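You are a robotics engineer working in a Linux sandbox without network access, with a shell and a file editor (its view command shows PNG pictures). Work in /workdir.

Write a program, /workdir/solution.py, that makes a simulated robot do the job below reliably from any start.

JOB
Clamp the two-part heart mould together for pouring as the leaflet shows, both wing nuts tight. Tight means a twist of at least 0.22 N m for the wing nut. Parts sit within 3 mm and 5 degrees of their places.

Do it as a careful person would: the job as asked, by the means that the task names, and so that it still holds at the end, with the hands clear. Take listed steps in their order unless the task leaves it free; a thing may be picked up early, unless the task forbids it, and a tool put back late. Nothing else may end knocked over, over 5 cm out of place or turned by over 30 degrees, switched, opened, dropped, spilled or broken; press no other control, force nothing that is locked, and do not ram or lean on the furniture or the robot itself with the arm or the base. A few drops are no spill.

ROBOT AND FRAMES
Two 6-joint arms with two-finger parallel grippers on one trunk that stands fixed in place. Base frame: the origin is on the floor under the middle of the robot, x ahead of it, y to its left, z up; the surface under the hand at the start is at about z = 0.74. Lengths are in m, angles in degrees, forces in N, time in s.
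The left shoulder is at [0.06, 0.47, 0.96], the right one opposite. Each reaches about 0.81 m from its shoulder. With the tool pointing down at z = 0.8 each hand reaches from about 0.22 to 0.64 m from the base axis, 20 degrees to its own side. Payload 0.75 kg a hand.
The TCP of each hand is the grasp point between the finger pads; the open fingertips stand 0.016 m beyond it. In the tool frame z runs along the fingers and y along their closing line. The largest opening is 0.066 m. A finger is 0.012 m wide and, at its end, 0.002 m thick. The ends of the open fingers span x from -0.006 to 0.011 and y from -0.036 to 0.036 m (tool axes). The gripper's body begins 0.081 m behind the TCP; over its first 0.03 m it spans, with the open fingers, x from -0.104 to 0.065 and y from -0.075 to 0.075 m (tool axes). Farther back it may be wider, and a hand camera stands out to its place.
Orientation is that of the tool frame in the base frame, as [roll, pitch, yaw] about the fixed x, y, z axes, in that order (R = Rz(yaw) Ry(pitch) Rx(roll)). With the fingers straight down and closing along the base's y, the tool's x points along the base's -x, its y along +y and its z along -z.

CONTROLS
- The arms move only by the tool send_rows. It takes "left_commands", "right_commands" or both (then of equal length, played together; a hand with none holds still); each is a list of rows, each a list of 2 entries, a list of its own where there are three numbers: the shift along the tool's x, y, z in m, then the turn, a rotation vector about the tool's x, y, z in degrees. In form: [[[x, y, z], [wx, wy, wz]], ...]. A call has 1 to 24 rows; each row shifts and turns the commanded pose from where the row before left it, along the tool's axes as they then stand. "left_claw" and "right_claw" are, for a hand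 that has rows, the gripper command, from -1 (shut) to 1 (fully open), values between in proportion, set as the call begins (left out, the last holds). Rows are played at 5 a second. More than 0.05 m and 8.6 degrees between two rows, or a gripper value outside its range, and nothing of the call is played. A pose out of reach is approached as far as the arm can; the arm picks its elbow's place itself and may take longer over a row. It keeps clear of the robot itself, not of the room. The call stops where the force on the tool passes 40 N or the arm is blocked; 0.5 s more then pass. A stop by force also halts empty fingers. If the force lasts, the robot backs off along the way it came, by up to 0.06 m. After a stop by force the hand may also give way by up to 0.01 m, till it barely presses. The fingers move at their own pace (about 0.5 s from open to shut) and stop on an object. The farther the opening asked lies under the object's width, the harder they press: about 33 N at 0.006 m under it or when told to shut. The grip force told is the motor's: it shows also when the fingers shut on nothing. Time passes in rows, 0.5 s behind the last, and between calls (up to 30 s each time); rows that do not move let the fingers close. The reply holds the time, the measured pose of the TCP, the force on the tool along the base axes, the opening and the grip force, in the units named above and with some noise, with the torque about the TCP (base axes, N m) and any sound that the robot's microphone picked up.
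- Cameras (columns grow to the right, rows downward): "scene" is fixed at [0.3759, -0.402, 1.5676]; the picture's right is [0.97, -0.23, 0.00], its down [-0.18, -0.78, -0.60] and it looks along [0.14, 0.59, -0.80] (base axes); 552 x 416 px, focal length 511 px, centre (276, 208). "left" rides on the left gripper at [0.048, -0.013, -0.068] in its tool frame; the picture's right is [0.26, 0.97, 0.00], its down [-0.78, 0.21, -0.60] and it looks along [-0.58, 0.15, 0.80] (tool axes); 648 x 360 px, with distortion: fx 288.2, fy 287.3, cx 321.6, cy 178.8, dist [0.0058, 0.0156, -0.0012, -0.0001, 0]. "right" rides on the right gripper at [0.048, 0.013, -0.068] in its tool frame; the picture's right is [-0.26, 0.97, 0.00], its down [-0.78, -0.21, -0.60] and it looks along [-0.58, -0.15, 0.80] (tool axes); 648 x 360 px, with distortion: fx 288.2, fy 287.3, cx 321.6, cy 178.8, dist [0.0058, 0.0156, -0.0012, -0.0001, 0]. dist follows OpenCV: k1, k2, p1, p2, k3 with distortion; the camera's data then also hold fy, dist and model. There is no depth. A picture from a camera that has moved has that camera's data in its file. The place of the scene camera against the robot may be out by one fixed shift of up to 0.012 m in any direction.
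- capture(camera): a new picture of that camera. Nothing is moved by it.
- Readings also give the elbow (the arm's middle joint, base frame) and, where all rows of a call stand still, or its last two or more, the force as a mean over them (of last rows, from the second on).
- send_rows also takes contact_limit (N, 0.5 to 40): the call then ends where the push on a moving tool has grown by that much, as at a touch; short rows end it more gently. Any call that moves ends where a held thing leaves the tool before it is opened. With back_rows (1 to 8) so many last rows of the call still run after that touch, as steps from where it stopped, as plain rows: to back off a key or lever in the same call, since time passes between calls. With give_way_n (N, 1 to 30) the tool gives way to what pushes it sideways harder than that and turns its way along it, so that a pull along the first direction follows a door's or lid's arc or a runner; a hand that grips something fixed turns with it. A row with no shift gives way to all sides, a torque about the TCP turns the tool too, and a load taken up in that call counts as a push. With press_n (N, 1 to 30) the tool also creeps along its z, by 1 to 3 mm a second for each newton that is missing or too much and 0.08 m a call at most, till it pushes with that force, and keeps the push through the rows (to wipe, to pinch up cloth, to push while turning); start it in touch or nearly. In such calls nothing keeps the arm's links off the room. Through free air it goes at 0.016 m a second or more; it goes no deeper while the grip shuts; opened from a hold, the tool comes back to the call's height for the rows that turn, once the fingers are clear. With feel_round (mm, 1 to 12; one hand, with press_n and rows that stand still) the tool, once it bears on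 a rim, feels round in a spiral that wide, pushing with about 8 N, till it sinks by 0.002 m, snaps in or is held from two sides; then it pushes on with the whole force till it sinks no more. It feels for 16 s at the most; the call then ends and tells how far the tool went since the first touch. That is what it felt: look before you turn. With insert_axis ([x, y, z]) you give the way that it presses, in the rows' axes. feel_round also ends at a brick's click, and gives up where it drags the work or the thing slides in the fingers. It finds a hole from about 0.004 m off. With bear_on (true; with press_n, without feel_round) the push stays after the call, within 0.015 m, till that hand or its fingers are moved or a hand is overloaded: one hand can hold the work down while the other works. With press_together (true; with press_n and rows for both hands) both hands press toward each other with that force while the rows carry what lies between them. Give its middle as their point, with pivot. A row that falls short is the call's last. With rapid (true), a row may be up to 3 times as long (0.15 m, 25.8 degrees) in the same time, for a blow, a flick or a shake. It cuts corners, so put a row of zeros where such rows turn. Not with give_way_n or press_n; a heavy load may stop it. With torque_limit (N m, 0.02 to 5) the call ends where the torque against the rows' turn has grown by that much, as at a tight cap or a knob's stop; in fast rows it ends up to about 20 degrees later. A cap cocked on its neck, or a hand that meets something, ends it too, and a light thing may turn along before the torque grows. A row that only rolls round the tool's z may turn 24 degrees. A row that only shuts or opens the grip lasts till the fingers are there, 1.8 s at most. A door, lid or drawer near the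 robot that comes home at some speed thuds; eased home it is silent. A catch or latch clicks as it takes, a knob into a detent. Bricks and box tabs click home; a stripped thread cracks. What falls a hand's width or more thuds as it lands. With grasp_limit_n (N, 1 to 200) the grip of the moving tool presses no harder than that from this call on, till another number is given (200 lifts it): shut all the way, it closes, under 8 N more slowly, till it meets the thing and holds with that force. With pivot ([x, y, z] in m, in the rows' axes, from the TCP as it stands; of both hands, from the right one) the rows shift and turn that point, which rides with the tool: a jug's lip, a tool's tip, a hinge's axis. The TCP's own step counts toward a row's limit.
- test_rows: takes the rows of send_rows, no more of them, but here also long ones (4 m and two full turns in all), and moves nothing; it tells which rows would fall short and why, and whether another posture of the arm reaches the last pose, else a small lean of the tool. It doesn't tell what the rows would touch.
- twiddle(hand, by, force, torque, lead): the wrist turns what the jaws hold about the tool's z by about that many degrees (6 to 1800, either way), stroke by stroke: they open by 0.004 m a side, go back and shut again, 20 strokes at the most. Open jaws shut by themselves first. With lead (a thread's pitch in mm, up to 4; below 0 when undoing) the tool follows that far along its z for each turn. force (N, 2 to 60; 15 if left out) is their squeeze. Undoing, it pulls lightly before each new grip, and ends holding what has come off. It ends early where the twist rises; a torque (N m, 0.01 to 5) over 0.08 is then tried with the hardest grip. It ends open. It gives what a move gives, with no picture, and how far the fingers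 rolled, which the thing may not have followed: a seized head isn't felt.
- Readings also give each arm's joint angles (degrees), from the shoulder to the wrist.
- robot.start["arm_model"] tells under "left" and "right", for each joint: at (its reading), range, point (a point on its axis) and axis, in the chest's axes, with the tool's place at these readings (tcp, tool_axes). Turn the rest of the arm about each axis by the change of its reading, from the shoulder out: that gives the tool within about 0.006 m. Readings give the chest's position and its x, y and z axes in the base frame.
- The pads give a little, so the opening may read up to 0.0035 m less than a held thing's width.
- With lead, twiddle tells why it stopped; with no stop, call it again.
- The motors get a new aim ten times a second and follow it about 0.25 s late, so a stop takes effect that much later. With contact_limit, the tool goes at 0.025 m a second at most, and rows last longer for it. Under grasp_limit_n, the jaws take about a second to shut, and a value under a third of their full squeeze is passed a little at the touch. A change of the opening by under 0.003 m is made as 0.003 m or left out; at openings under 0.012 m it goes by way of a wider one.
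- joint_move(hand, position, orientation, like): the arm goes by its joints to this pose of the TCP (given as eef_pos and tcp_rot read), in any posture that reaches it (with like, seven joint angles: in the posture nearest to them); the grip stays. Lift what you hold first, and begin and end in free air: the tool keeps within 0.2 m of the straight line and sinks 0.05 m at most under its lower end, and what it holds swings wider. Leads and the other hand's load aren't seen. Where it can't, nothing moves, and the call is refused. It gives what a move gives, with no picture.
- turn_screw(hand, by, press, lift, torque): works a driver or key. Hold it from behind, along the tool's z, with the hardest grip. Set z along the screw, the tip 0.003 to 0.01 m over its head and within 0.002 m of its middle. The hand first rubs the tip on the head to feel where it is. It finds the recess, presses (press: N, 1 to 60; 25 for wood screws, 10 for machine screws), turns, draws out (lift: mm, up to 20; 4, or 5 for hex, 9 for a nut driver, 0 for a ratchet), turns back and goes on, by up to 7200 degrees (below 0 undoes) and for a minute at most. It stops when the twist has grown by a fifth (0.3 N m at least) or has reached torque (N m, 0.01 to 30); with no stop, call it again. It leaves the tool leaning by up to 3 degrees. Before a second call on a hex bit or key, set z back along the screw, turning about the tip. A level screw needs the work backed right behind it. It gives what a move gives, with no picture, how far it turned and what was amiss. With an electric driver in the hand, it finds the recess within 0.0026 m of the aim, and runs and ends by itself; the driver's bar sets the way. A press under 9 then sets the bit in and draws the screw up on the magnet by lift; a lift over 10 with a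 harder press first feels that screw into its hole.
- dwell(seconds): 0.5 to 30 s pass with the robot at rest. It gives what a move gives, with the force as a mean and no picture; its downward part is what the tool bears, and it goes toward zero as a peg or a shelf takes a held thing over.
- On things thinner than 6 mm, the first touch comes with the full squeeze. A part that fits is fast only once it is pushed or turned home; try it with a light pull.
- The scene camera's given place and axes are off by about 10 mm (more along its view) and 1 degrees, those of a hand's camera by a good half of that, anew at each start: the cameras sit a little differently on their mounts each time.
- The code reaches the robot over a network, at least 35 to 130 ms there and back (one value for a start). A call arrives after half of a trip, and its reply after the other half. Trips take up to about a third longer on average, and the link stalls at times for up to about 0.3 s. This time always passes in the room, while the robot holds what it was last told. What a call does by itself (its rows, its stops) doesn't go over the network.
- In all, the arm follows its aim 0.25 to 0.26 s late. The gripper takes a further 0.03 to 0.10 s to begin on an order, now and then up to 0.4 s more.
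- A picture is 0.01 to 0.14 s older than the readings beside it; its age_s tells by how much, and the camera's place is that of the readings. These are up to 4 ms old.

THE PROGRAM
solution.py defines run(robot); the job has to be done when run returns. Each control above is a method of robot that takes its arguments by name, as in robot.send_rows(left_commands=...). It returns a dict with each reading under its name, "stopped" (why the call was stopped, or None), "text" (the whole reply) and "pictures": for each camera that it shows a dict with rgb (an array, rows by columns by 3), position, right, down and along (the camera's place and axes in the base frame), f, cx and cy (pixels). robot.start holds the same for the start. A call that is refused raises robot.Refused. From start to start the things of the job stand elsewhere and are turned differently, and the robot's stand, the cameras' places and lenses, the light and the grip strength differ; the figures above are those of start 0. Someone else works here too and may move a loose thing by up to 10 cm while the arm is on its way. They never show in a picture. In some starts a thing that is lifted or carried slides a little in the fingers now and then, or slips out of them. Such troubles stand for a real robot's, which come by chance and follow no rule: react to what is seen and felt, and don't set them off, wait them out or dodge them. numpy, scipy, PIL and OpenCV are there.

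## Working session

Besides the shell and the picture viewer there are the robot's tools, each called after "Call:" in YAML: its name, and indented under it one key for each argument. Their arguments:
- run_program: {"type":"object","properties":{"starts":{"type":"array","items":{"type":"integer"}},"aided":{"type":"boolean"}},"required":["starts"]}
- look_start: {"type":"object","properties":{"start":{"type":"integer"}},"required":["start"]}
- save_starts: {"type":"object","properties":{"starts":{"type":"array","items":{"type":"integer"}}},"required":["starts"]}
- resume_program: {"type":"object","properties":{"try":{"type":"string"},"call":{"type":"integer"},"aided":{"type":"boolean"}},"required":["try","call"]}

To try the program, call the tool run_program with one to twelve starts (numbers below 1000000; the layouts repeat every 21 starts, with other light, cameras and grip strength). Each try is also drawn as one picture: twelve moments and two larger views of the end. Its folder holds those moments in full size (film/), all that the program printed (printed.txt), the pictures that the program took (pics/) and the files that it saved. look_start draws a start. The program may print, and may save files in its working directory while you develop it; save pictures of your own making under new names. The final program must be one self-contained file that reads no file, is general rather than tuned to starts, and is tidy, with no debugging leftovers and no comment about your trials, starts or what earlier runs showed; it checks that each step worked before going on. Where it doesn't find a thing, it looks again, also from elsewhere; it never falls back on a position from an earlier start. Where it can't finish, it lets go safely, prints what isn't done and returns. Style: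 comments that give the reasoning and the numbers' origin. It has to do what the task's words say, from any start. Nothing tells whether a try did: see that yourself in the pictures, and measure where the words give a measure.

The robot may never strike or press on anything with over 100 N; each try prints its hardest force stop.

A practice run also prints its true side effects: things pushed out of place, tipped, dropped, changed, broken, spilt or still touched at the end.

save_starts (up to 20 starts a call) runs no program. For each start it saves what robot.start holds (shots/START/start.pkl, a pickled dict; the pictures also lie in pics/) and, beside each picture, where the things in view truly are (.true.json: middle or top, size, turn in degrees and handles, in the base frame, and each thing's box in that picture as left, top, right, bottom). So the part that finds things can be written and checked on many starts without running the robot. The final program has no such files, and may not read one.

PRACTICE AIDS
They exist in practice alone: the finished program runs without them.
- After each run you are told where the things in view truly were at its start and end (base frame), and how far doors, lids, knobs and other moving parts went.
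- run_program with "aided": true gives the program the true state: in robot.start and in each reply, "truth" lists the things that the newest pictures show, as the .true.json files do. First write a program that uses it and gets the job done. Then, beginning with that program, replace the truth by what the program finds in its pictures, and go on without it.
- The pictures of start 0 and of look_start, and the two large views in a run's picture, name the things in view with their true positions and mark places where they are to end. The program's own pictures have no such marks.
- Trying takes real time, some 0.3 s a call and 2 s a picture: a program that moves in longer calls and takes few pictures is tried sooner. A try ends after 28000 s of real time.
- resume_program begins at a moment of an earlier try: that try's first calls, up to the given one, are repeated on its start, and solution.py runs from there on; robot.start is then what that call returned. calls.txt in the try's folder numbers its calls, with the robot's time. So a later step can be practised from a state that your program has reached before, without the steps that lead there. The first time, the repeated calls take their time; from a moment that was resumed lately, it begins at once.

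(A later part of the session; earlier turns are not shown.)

```bash
cd /workdir; wc -l dev/src/*.py; ls dev runs | head -100
```

```text
  123 dev/src/a_geom.py
   94 dev/src/b_models.py
  220 dev/src/c_vision.py
  326 dev/src/d_world.py
  242 dev/src/e_plan.py
  198 dev/src/f_arm.py
  252 dev/src/g_job.py
 1455 total
dev:
G.pkl
ba.pkl
ba.py
ba2.py
ba_show.py
build.sh
cal.py
col.pkl
data.py
dl.py
e_a.py
e_a1.py
e_a2.py
e_a3.py
e_a4.py
e_a5.py
e_a6.py
e_a7.py
e_a8.py
e_a9.py
e_b.py
e_n.py
e_ramp.py
e_rep.py
e_rep2.py
e_set.py
err1.py
err2.py
err3.py
explib.py
explib2.py
fing.pkl
fing.py
fing2.py
fr1.py
fr2.py
fr3.py
fr4.py
fr5.py
fr6.py
fr7.py
fr8.py
fr9.py
kin.py
last.py
layouts.json
layouts2.json
lg.py
lib.py
mk.py
mkcal.py
mo.py
montage.py
mot.py
nutv.py
nutv2.py
o.sh
out.txt
p1.txt
p2.txt
plot.py
rec.py
rp.py
shapes.py
src
t1.py
tc.py
tf.py
tp.py
tp2.py
tv.py
tz.py
vis0.py
wrap.py

runs:
003_start13
004_start13
005_start13
006_start6
006_start9
007_start0
007_start1
007_start10
007_start5
007_start6
007_start9
008_start10
008_start5
008_start6
008_start9
009_start5
010_start0
010_start5
011_start5
012_start6
013_start6
014_start5
015_start10
```

```bash
cd /workdir/dev; cat src/a_geom.py src/b_models.py
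```

```text
import itertools

import cv2
import numpy as np
from scipy.spatial import ConvexHull
from scipy.spatial.transform import Rotation

rad, deg = np.radians, np.degrees
MM = 0.001
TABLE = 0.74
HANDS = ("left", "right")


# ---------------------------------------------------------------- frames
# A pose is a 4 x 4 matrix. Most helpers also take stacks of poses.

def turn(axis, angle):
    """Turn about the x, y or z axis (0, 1, 2) by an angle in radians."""
    T = np.tile(np.eye(4), np.shape(angle) + (1, 1))
    i, j = (axis + 1) % 3, (axis + 2) % 3
    T[..., i, i] = T[..., j, j] = np.cos(angle)
    T[..., j, i] = np.sin(angle)
    T[..., i, j] = -np.sin(angle)
    return T


def shift(x=0.0, y=0.0, z=0.0):
    T = np.tile(np.eye(4), np.broadcast(x, y, z).shape + (1, 1))
    T[..., 0, 3], T[..., 1, 3], T[..., 2, 3] = x, y, z
    return T


def frame(position, R):
    T = shift(*position)
    T[:3, :3] = R
    return T


def inv(T):
    out = np.zeros_like(T)
    out[..., :3, :3] = T[..., :3, :3].swapaxes(-1, -2)
    out[..., :3, 3:] = -out[..., :3, :3] @ T[..., :3, 3:]
    out[..., 3, 3] = 1
    return out


def apply(T, points):
    return points @ T[..., :3, :3].swapaxes(-1, -2) + T[..., None, :3, 3]


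def twist(v):
    """Pose from a shift and a rotation vector."""
    return frame(v[:3], cv2.Rodrigues(np.array(v[3:], float))[0])


def untwist(T):
    return np.r_[T[:3, 3], Rotation.from_matrix(T[:3, :3]).as_rotvec()]


def raised(T, dz):
    return shift(z=dz) @ T


def on_table(x, y, yaw):
    return shift(x, y, TABLE) @ turn(2, yaw)


def pointing_down(x, y, z, yaw, pitch=0):
    return shift(x, y, z) @ turn(2, rad(yaw)) @ turn(1, np.pi - rad(pitch))


HALF_TURN = turn(2, np.pi)


# ---------------------------------------------------------------- arm kinematics
# Link lengths as robot.start["arm_model"] gives them: an upper arm of 0.3 m with the elbow 0.06 m
# to its side, a forearm of 0.3 m, and three wrist axes that meet 0.2 m behind the TCP.

UPPER, KNEE, FORE, HAND = np.hypot(0.3, 0.06), np.arctan2(0.06, 0.3), 0.3, 0.1998


def forward(q):
    """Tool pose in the shoulder's frame."""
    elbow = turn(2, q[..., 0]) @ turn(1, q[..., 1] + KNEE) @ shift(z=UPPER)
    wrist = elbow @ turn(1, q[..., 2] - KNEE) @ shift(z=FORE)
    return wrist @ turn(2, q[..., 3]) @ turn(1, q[..., 4]) @ turn(2, q[..., 5]) @ shift(z=HAND)


def inverse(T):
    """Joint angles (elbow up, wrist bent down) and the wrist's distance from the shoulder."""
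    W = T[..., :3, 3] - T[..., :3, 2] * HAND
    d = np.linalg.norm(W, axis=-1)
    q0 = np.arctan2(W[..., 1], W[..., 0])
    slope = np.arctan2(np.hypot(W[..., 0], W[..., 1]), W[..., 2])
    q1 = slope - KNEE - np.arccos(np.clip((UPPER**2 + d * d - FORE**2) / (2 * UPPER * d), -1, 1))
    q2 = slope - q1 + np.arccos(np.clip((FORE**2 + d * d - UPPER**2) / (2 * FORE * d), -1, 1))
    M = turn(1, -q1 - q2) @ turn(2, -q0) @ T
    q3 = np.arctan2(M[..., 1, 2], M[..., 0, 2])
    q5 = np.arctan2(M[..., 2, 1], -M[..., 2, 0])
    return np.stack([q0, q1, q2, q3, np.arccos(np.clip(M[..., 2, 2], -1, 1)), q5], -1), d


def friction_band(q):
    """Middle and half width of the band of (command - reading) in which each joint stands still.

    The middle is the sag of the soft joints under the links' weight, the width is their friction,
    which grows with that load. Masses and gains are fitted to the joints' readings in free motion.
    """
    waist = turn(2, q[0])
    elbow = (waist @ turn(1, q[1] + KNEE))[:3, 2] * UPPER
    fore = waist @ turn(1, q[1] + q[2])
    wrist = elbow + fore[:3, 2] * FORE
    rolled = fore @ turn(2, q[3])
    along = (rolled @ turn(1, q[4]))[:3, 2]
    masses = [(0.8, elbow * 0.65), (0.32, elbow + (wrist - elbow) * 0.35),
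              (0.41, elbow + (wrist - elbow) * 0.8), (0.71, wrist + along * 0.1)]
    axes = [(np.zeros(3), waist[:3, 1], 0), (elbow, waist[:3, 1], 1), (wrist, fore[:3, 2], 3), (wrist, rolled[:3, 1], 3)]
    load = np.zeros(6)
    for j, (point, axis, first) in enumerate(axes, 1):
        load[j] = sum(np.cross(c - point, [0, 0, -9.81 * m]) @ axis for m, c in masses[first:])
    middle = -load * rad([0, 0.145, 0.17, 1.6, 0.8, 0])
    half = rad([0.12, 0.25, 0.2, 0.12, 0.25, 0.12]) + np.abs(load) * rad([0, 0.075, 0.07, 0, 0, 0])
    return middle, half


# ---------------------------------------------------------------- shapes
# Sizes are in mm, measured from close pictures of the parts. A part's origin is the middle of its
# underside, x runs along its length and z up, as it sits in the finished mould.

OUTLINE, HOLE, SHEEN = range(3)  # an edge ends the part's colour, leads into the dark, or is any contrast


def ring(r, z, x=0.0):
    a = np.arange(24) * np.pi / 12
    r *= 1.006  # so that the polygon's sides straddle the circle
    return np.c_[x + r * np.cos(a), r * np.sin(a), np.full(24, z)]


def lathe(profile, x=0.0):
    return np.vstack([ring(r, z, x) for r, z in profile])


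def rounded(length, width, r, z):
    corners = [np.c_[sx * (length / 2 - r) + r * np.cos(a), sy * (width / 2 - r) + r * np.sin(a), np.full(4, z)]
               for k, (sx, sy) in enumerate([(1, 1), (-1, 1), (-1, -1), (1, -1)])
               for a in [(k + np.linspace(0, 1, 4)) * np.pi / 2]]
    return np.vstack(corners)


def slab(length, width, r, bottom, top):
    return np.vstack([rounded(length, width, r, bottom), rounded(length, width, r, top)])


class Shape:
    """Convex pieces, each with the kind of edge its outline makes, and further lines that show."""

    def __init__(self, colour, pieces, lines=(), middle=0.0):
        self.colour = colour
        self.pieces = [(V * MM, kind) for V, kind in pieces]
        self.lines = [(V * MM, kind, np.cos(rad(within))) for V, kind, within in lines]
        self.faces = [np.unique(ConvexHull(V).equations.round(7), axis=0) for V, _ in self.pieces]
        self.corners = np.vstack([part[0] for part in self.pieces + self.lines])
        self.middle = np.array([0, 0, middle * MM])
        self.radius = np.linalg.norm(self.corners - self.middle, axis=1).max()


def loop(points):
    return np.vstack([points, points[:1]])


def hole(r, z, x=0.0, within=75):
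    """The rim of a hole, which shows from within so many degrees of straight above."""
    return loop(ring(r, z, x))[::-1], HOLE, within


def wing(side):
    edge = [(7, 3), (10.5, 3.3), (19.4, 12.3), (18.6, 18), (16.5, 20.6), (13.5, 21.2), (10.5, 20.2), (6.2, 10)]
    return np.array([(side * x, y, z) for x, z in edge for y in (-1.3, 1.3)])


STUD, STUD_TOP, PIN_HOLE = 78, 69, 31  # studs and pin holes lie this far either side of the middle
SHAPES = {
    # The plate's sides mirror the table, so only its top face is an outline.
    "base": Shape("grey", [(slab(194, 90, 0.3, 0, 12), None)]
                  + [(lathe([(3.8, 12), (3.8, STUD_TOP - 1), (2.9, STUD_TOP)], s * STUD), SHEEN) for s in (-1, 1)],
                  [(loop(rounded(194, 90, 0.3, 12)), OUTLINE, 90)], middle=12),
    # The pin holes begin on the floor of the hearts, 6 mm under the top.
    "pink": Shape("pink", [(slab(118, 56, 3.5, 0, 20), OUTLINE)], [hole(3.14, 14, s * PIN_HOLE, 45) for s in (-1, 1)], 10),
    "blue": Shape("blue", [(slab(118, 56, 3.4, 0, 18), OUTLINE)],
                  [hole(3.64, 18, s * PIN_HOLE) for s in (-1, 1)] + [hole(6.27, 18)], 9),
    "bar": Shape("brown", [(slab(188, 44, 6.5, 0, 8), OUTLINE)], [hole(4.63, 8, s * STUD) for s in (-1, 1)] + [hole(7.08, 8)], 4),
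    "block": Shape("tan", [(slab(150, 50, 4.4, 0, 20), OUTLINE)], [hole(6.6, 20, 50)], 10),
    "rest": Shape(None, [(slab(130, 60, 1, 0, 12), None)], middle=6),
    "pin": Shape("brass", [(lathe([(2, 0), (3, 1), (3, 33), (2, 34)]), OUTLINE)], middle=17),
    "nut": Shape("grey", [(lathe([(7.9, 0), (6.3, 9.8)]), OUTLINE), (wing(-1), OUTLINE), (wing(1), OUTLINE)], middle=10),
    "funnel": Shape("orange", [(lathe([(6.5, 15), (24, 40), (24, 50)]), OUTLINE), (lathe([(5.5, 0), (5.5, 15)]), OUTLINE)],
                    [hole(21.8, 50), hole(3.8, 12.5, within=24)], 30),
}


def finger(points, side, opening):
    """Points of one finger, given from its pad outward, in the tool's frame (mm)."""
    return np.array(points, float) * [1, side, 1] + [0, side * opening / 2 / MM, 0]


# Measured from the hand cameras' pictures: the wedge of a finger, and the shelf it stands on.
FINGER_TIP = [(8.2, 0, 16.5), (-1.8, 0, 16.5), (8.2, 2, 16.5), (-1.8, 2, 16.5)]
FINGER_ROOT = [(-22, 5.5, -39.5), (-22, 20, -39.5), (16.3, 19.7, -24.5), (19, 4, -30), (-26, 6, -50), (20, 6, -50), (20, 28, -45)]
FINGER_SHELF = [(19, 6, -33), (19, 150, -33), (-10, 6, -45), (-10, 150, -45), (25, 6, -52), (25, 150, -52)]


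def finger_edges(opening):
    """The three straight edges of each finger that stand out in the hand's own picture."""
    front, back, outer = np.array(FINGER_TIP[:3])
    edges = [(front, back), (back, np.array(FINGER_ROOT[0])), (np.array(FINGER_ROOT[2]), outer)]
    ends = [(a + 0.12 * (b - a), a + 0.88 * (b - a)) for a, b in edges]
    return Shape("dark", [], [(finger(e, side, opening)[::side], OUTLINE, 180) for e in ends for side in (-1, 1)])
```

```bash
cd /workdir/dev; cat src/c_vision.py
```

```text
# ---------------------------------------------------------------- pictures

def soft(x, width):
    """0 well under zero, 1 well over it."""
    return np.clip(0.5 + x / (2 * width), 0, 1)


class Picture:
    """A hand camera's picture without its distortion, with a map of each colour in it."""

    def __init__(self, data, table_colour):
        self.f, self.centre = np.array([data["f"], data["fy"]]), np.array([data["cx"], data["cy"]])
        K = np.array([[self.f[0], 0, self.centre[0]], [0, self.f[1], self.centre[1]], [0, 0, 1]])
        self.size = data["rgb"].shape[1::-1]
        maps = cv2.initUndistortRectifyMap(K, np.array(data["dist"], float), None, K, self.size, cv2.CV_32FC1)
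        rgb = cv2.remap(data["rgb"].astype(np.float32), *maps, cv2.INTER_CUBIC, borderMode=cv2.BORDER_REPLICATE)
        self.rgb = cv2.GaussianBlur(rgb, (0, 0), 0.6)
        self.clear = np.ones(rgb.shape[:2], np.float32)  # 0 where the fingers are
        self.cache = {}
        # Log ratios to green don't change with shade. The teal table is the reference that takes
        # the light's and the camera's cast out of them.
        smooth = np.maximum(cv2.GaussianBlur(rgb, (0, 0), 0.8), 0) + 4
        red, blue = np.log(smooth[..., 0] / smooth[..., 1]), np.log(smooth[..., 2] / smooth[..., 1])
        bright = smooth.max(2)
        teal = (red < -0.2) & (blue < 0.12) & (blue > -0.25) & (bright > 55)
        if table_colour is None or teal.mean() > 0.3:
            table_colour = [np.median(m[teal]) for m in (red, blue, bright)] if teal.any() else [-0.38, 0, 140]
        self.table_colour = table_colour
        red, blue, bright = red - table_colour[0] - 0.33, blue - table_colour[1], bright / table_colour[2]
        warm = soft(red + 0.02, 0.08) * soft(-blue - 0.16, 0.06) * soft(-blue - 0.4 * red, 0.08)
        glare = np.clip(bright - 1.15, 0, 0.5)  # colours pale where a channel saturates
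        is_blue = soft(-red - 0.15, 0.05) * soft(blue - 0.11 + 0.2 * glare, 0.04)
        self.colours = {
            "table": soft(-red - 0.17, 0.06) * soft(blue + 0.3, 0.06) * (1 - is_blue),
            "grey": soft(red + 0.18, 0.06) * soft(0.17 - red, 0.06) * soft(0.16 - np.abs(blue + 0.03), 0.06) * soft(bright - 0.4, 0.12),
            "pink": soft(red - 0.14, 0.08) * soft(blue + 0.25 * red, 0.08),
            "blue": is_blue,
            "tan": warm * soft(0.27 - red, 0.07),
            "brown": warm * soft(red - 0.18, 0.06) * soft(blue + 0.65, 0.12),
            "brass": soft(red + 0.05, 0.1) * soft(-blue - 0.5, 0.15),
            "orange": soft(red - 0.3 + 0.3 * glare, 0.12) * soft(-blue - 0.42 + 0.4 * glare, 0.15),
            "dark": soft(0.6 - bright, 0.2) * soft(red + 0.25, 0.08)}

    def project(self, points):
        return points[..., :2] / np.maximum(points[..., 2:], 1e-3) * self.f + self.centre

    def sample(self, image, pixels):
        """The image's values at an array of pixels; zero outside the picture."""
        flat = np.clip(pixels, -99, 9999).astype(np.float32).reshape(-1, 2)
        rows = np.resize(flat, (len(flat) // 512 + 1, 512, 2))
        values = cv2.remap(image, rows, None, cv2.INTER_LINEAR)
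        return values.reshape(-1, *image.shape[2:])[:len(flat)].reshape(pixels.shape[:-1] + image.shape[2:])

    def paint(self, image, points, value):
        """Fill the outline of a convex piece, given in the camera's frame."""
        pixels = np.clip(self.project(points), -5000, 5000).astype(np.float32)
        cv2.fillConvexPoly(image, np.round(cv2.convexHull(pixels) * 8).astype(np.int32), value, shift=3)

    def hide_fingers(self, tool, opening):
        self.clear[:] = 1
        for piece, side in itertools.product((FINGER_TIP + FINGER_ROOT, FINGER_SHELF), (-1, 1)):
            self.paint(self.clear, apply(tool, finger(piece, side, opening) * MM), 0)
        self.clear, self.cache = cv2.erode(self.clear, np.ones((7, 7)), borderValue=0), {}

    def keep_only(self, colour):
        self.colours, self.cache = {colour: self.colours[colour]}, {}

    def blurred(self, colour, blur):
        if (colour, blur) not in self.cache:
            image = self.clear if colour is None else self.colours[colour] * self.clear
            self.cache[colour, blur] = cv2.GaussianBlur(image, (0, 0), 0.6 * blur)
        return self.cache[colour, blur]


def crossed(faces, points, eye, beyond=False):
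    """Whether the line of sight to each point (or on past it) runs through a convex piece."""
    way = eye - points
    length = np.linalg.norm(way, axis=1, keepdims=True)
    rate = way / length @ faces[:, :3].T * (-1 if beyond else 1)
    room = -(points @ faces[:, :3].T + faces[:, 3] + 0.3 * MM)
    t = room / np.where(np.abs(rate) < 1e-9, 1e-9, rate)
    return np.where(rate < 0, t, 0).max(1).clip(0) < np.minimum(np.where(rate > 0, t, 1).min(1), length[:, 0])


def contour(shape, pose, picture, others=(), count=220):
    """Points on the edges that a shape shows at a pose in the camera's frame.

    Gives the points (shape's frame), their outward normals in the picture, the kinds of edge and
    which of them are in view. `others` are the (shape, pose) that may stand in front.
    """
    starts, ends, kinds, owners = [], [], [], []
    eye = inv(pose)[:3, 3]
    paths = [(V, kind, -1) for V, kind, steep in shape.lines if eye[2] - V[0, 2] >= steep * np.linalg.norm(eye - V.mean(0))]
    for k, (V, kind) in enumerate(shape.pieces):
        if kind is not None:
            hull = cv2.convexHull(picture.project(apply(pose, V)).astype(np.float32), returnPoints=False).ravel()
            paths.append((loop(V[hull])[::-1], kind, k))
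    for V, kind, owner in paths:
        starts.append(V[:-1])
        ends.append(V[1:])
        kinds += [kind] * (len(V) - 1)
        owners += [owner] * (len(V) - 1)
    a, b = np.vstack(starts), np.vstack(ends)
    length = np.linalg.norm(b - a, axis=1) + 1e-9
    total = np.cumsum(length)
    step = max(total[-1] / count, 2 * pose[2, 3] / picture.f[0])  # no closer than two pixels
    at = np.arange(step / 2, total[-1], step)
    i = np.searchsorted(total, at)
    tangents = (b - a)[i] / length[i, None]
    points, kinds, owners = b[i] - (total[i] - at)[:, None] * tangents, np.array(kinds)[i], np.array(owners)[i]
    own = np.ones(len(points), bool)
    for k, faces in enumerate(shape.faces):
        inner = crossed(faces, points, eye) | (crossed(faces, points, eye, beyond=True) & (kinds == OUTLINE))
        own &= ~inner | (owners == k) | (kinds == HOLE)
    points, tangents, kinds = points[own], tangents[own], kinds[own]
    seen = apply(pose, points)
    pixels = picture.project(seen)
    along = picture.project(apply(pose, points + 1e-4 * tangents)) - pixels
    along /= np.linalg.norm(along, axis=1, keepdims=True) + 1e-12
    visible = (picture.sample(picture.clear, pixels) > 0.99) & (seen[:, 2] > 0.02)
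    for other, T in others:
        for faces in other.faces if visible.any() else ():
            visible[visible] = ~crossed(faces, apply(inv(T), seen[visible]), inv(T)[:3, 3])
    return points, np.c_[-along[:, 1], along[:, 0]], kinds, visible


def find_edges(picture, colour, pixels, normals, kinds, reach):
    """Offset along each normal of the best edge of its kind within reach, and whether there is one.

    The colour maps choose the edge; the plain gradient places it, as blur doesn't bias that.
    """
    t = np.arange(-round(2 * reach) - 6, round(2 * reach) + 7) / 2
    line = pixels[:, None] + t[:, None] * normals[:, None]
    side = np.c_[-normals[:, 1], normals[:, 0]][:, None]
    rgb = sum(picture.sample(picture.rgb, line + k * side) for k in (-1, 0, 1)) / 3
    own = picture.sample(picture.colours[colour], line)
    gradient = np.linalg.norm(rgb[:, 6:-4] - rgb[:, 4:-6], axis=2)
    inner, outer = own[:, 2:-10], own[:, 10:-2]
    darker = (rgb[:, 3:-9] - rgb[:, 9:-3]).sum(2) / (rgb[:, 3:-9].sum(2) + 30)
    kinds = kinds[:, None]
    fits = np.select([kinds == OUTLINE, kinds == HOLE], [inner - outer, inner * np.minimum(4 * darker, 1)], 1.0)
    strength = gradient[:, 1:-1]
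    peak = (strength >= gradient[:, :-2]) & (strength > gradient[:, 2:]) & (strength > 7) & (fits > 0.2)
    score = np.where(peak, fits * np.sqrt(strength) * np.exp(-0.7 * (t[6:-6] / reach) ** 2), 0)
    rows, best = np.arange(len(pixels)), score.argmax(1)
    before, at, after = (gradient[rows, best + k] for k in range(3))
    between = 0.25 * (before - after) / np.minimum(before - 2 * at + after, -1e-6)
    found = score[rows, best] > 0
    return np.where(found, t[6:-6][best] + between, 0), found


def nudged(pose, v):
    """The pose shifted and turned about its own origin, in the axes of its parent."""
    R = Rotation.from_rotvec(v[..., 3:]).as_matrix()
    out = np.tile(pose, v.shape[:-1] + (1, 1))
    out[..., :3, :3], out[..., :3, 3] = R @ pose[:3, :3], pose[:3, 3] + v[..., :3]
    return out


def difference(pose, start):
    return np.r_[pose[:3, 3] - start[:3, 3], Rotation.from_matrix(pose[:3, :3] @ start[:3, :3].T).as_rotvec()]


class Sighting:
    """A shape's pose in a picture, fitted to its edges under a prior (expected, spread)."""

    def __init__(self, picture, shape, expected, spread, others=(), start=None, reaches=(3, 2)):
        self.pose = expected if start is None else start
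        self.count = self.hits = self.support = self.in_view = self.surprise = 0
        for reach in reaches:
            points, normals, kinds, visible = contour(shape, self.pose, picture, others)
            if visible.sum() < 8:
                self.count = self.hits = self.support = 0
                return
            points, normals, kinds = points[visible], normals[visible], kinds[visible]
            pixels = picture.project(apply(self.pose, points))
            offset, found = find_edges(picture, shape.colour, pixels, normals, kinds, reach)
            edges = pixels + offset[:, None] * normals
            scale, swell = max(0.3 * reach, 0.5), 0.0
            for _ in range(4):
                seen = apply(self.pose, points)
                error = ((edges - picture.project(seen)) * normals).sum(1)
                slope = normals * picture.f / seen[:, 2:]
                slope = np.c_[slope, -(slope * seen[:, :2]).sum(1) / seen[:, 2]]
                J = np.c_[slope, np.cross(seen - self.pose[:3, 3], slope)]
                # Neighbouring edge points err together, so each counts as if it were good to a pixel.
                weight = found / (1 + ((error - swell) / scale) ** 2) / max(1, scale**2)
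                # Glare or shadow swells all edges alike, by some 0.25 px. That must not pass for depth.
                total, mean = weight.sum() + 0.25**-2, weight @ J
                self.information = J.T @ (J * weight[:, None]) - np.outer(mean, mean) / total
                self.pull = J.T @ (weight * error) - mean * (weight @ error) / total
                off = difference(self.pose, expected)
                goal = spread @ np.linalg.solve(np.eye(6) + self.information @ spread, self.pull + self.information @ off)
                self.pose, self.pull = nudged(expected, goal), self.pull - self.information @ (goal - off)
                error = error - J @ (goal - off)
                swell = weight @ error / total
        match = found * np.exp(-0.5 * ((error - swell) / 0.8) ** 2)
        self.count, self.hits, self.in_view = len(match), match.sum(), visible.mean()
        self.support = self.hits / self.count
        self.surprise = goal @ self.pull
        self.marks = pixels, match  #D

    def trusted(self):
        return self.support > 0.45 and self.hits > 14 and self.surprise < 30


def outline_scores(picture, shape, poses, blur, others=(), against=None):
    """For poses near the first: the share of its outline that has the right colours on both sides."""
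    points, normals, kinds, visible = contour(shape, poses[0], picture, others, count=70)
    use = (kinds == OUTLINE) & (visible if against is None else True)
    if use.sum() < 4:
        return np.zeros(len(poses))
    pixels, across = picture.project(apply(poses, points[use])), normals[use] * 1.3 * blur
    own = picture.blurred(shape.colour, blur)
    outside = picture.sample(picture.blurred(against, blur), pixels + across)
    if against is None:
        outside -= picture.sample(own, pixels + across)
    return (picture.sample(own, pixels - across) * outside).mean(1)
```

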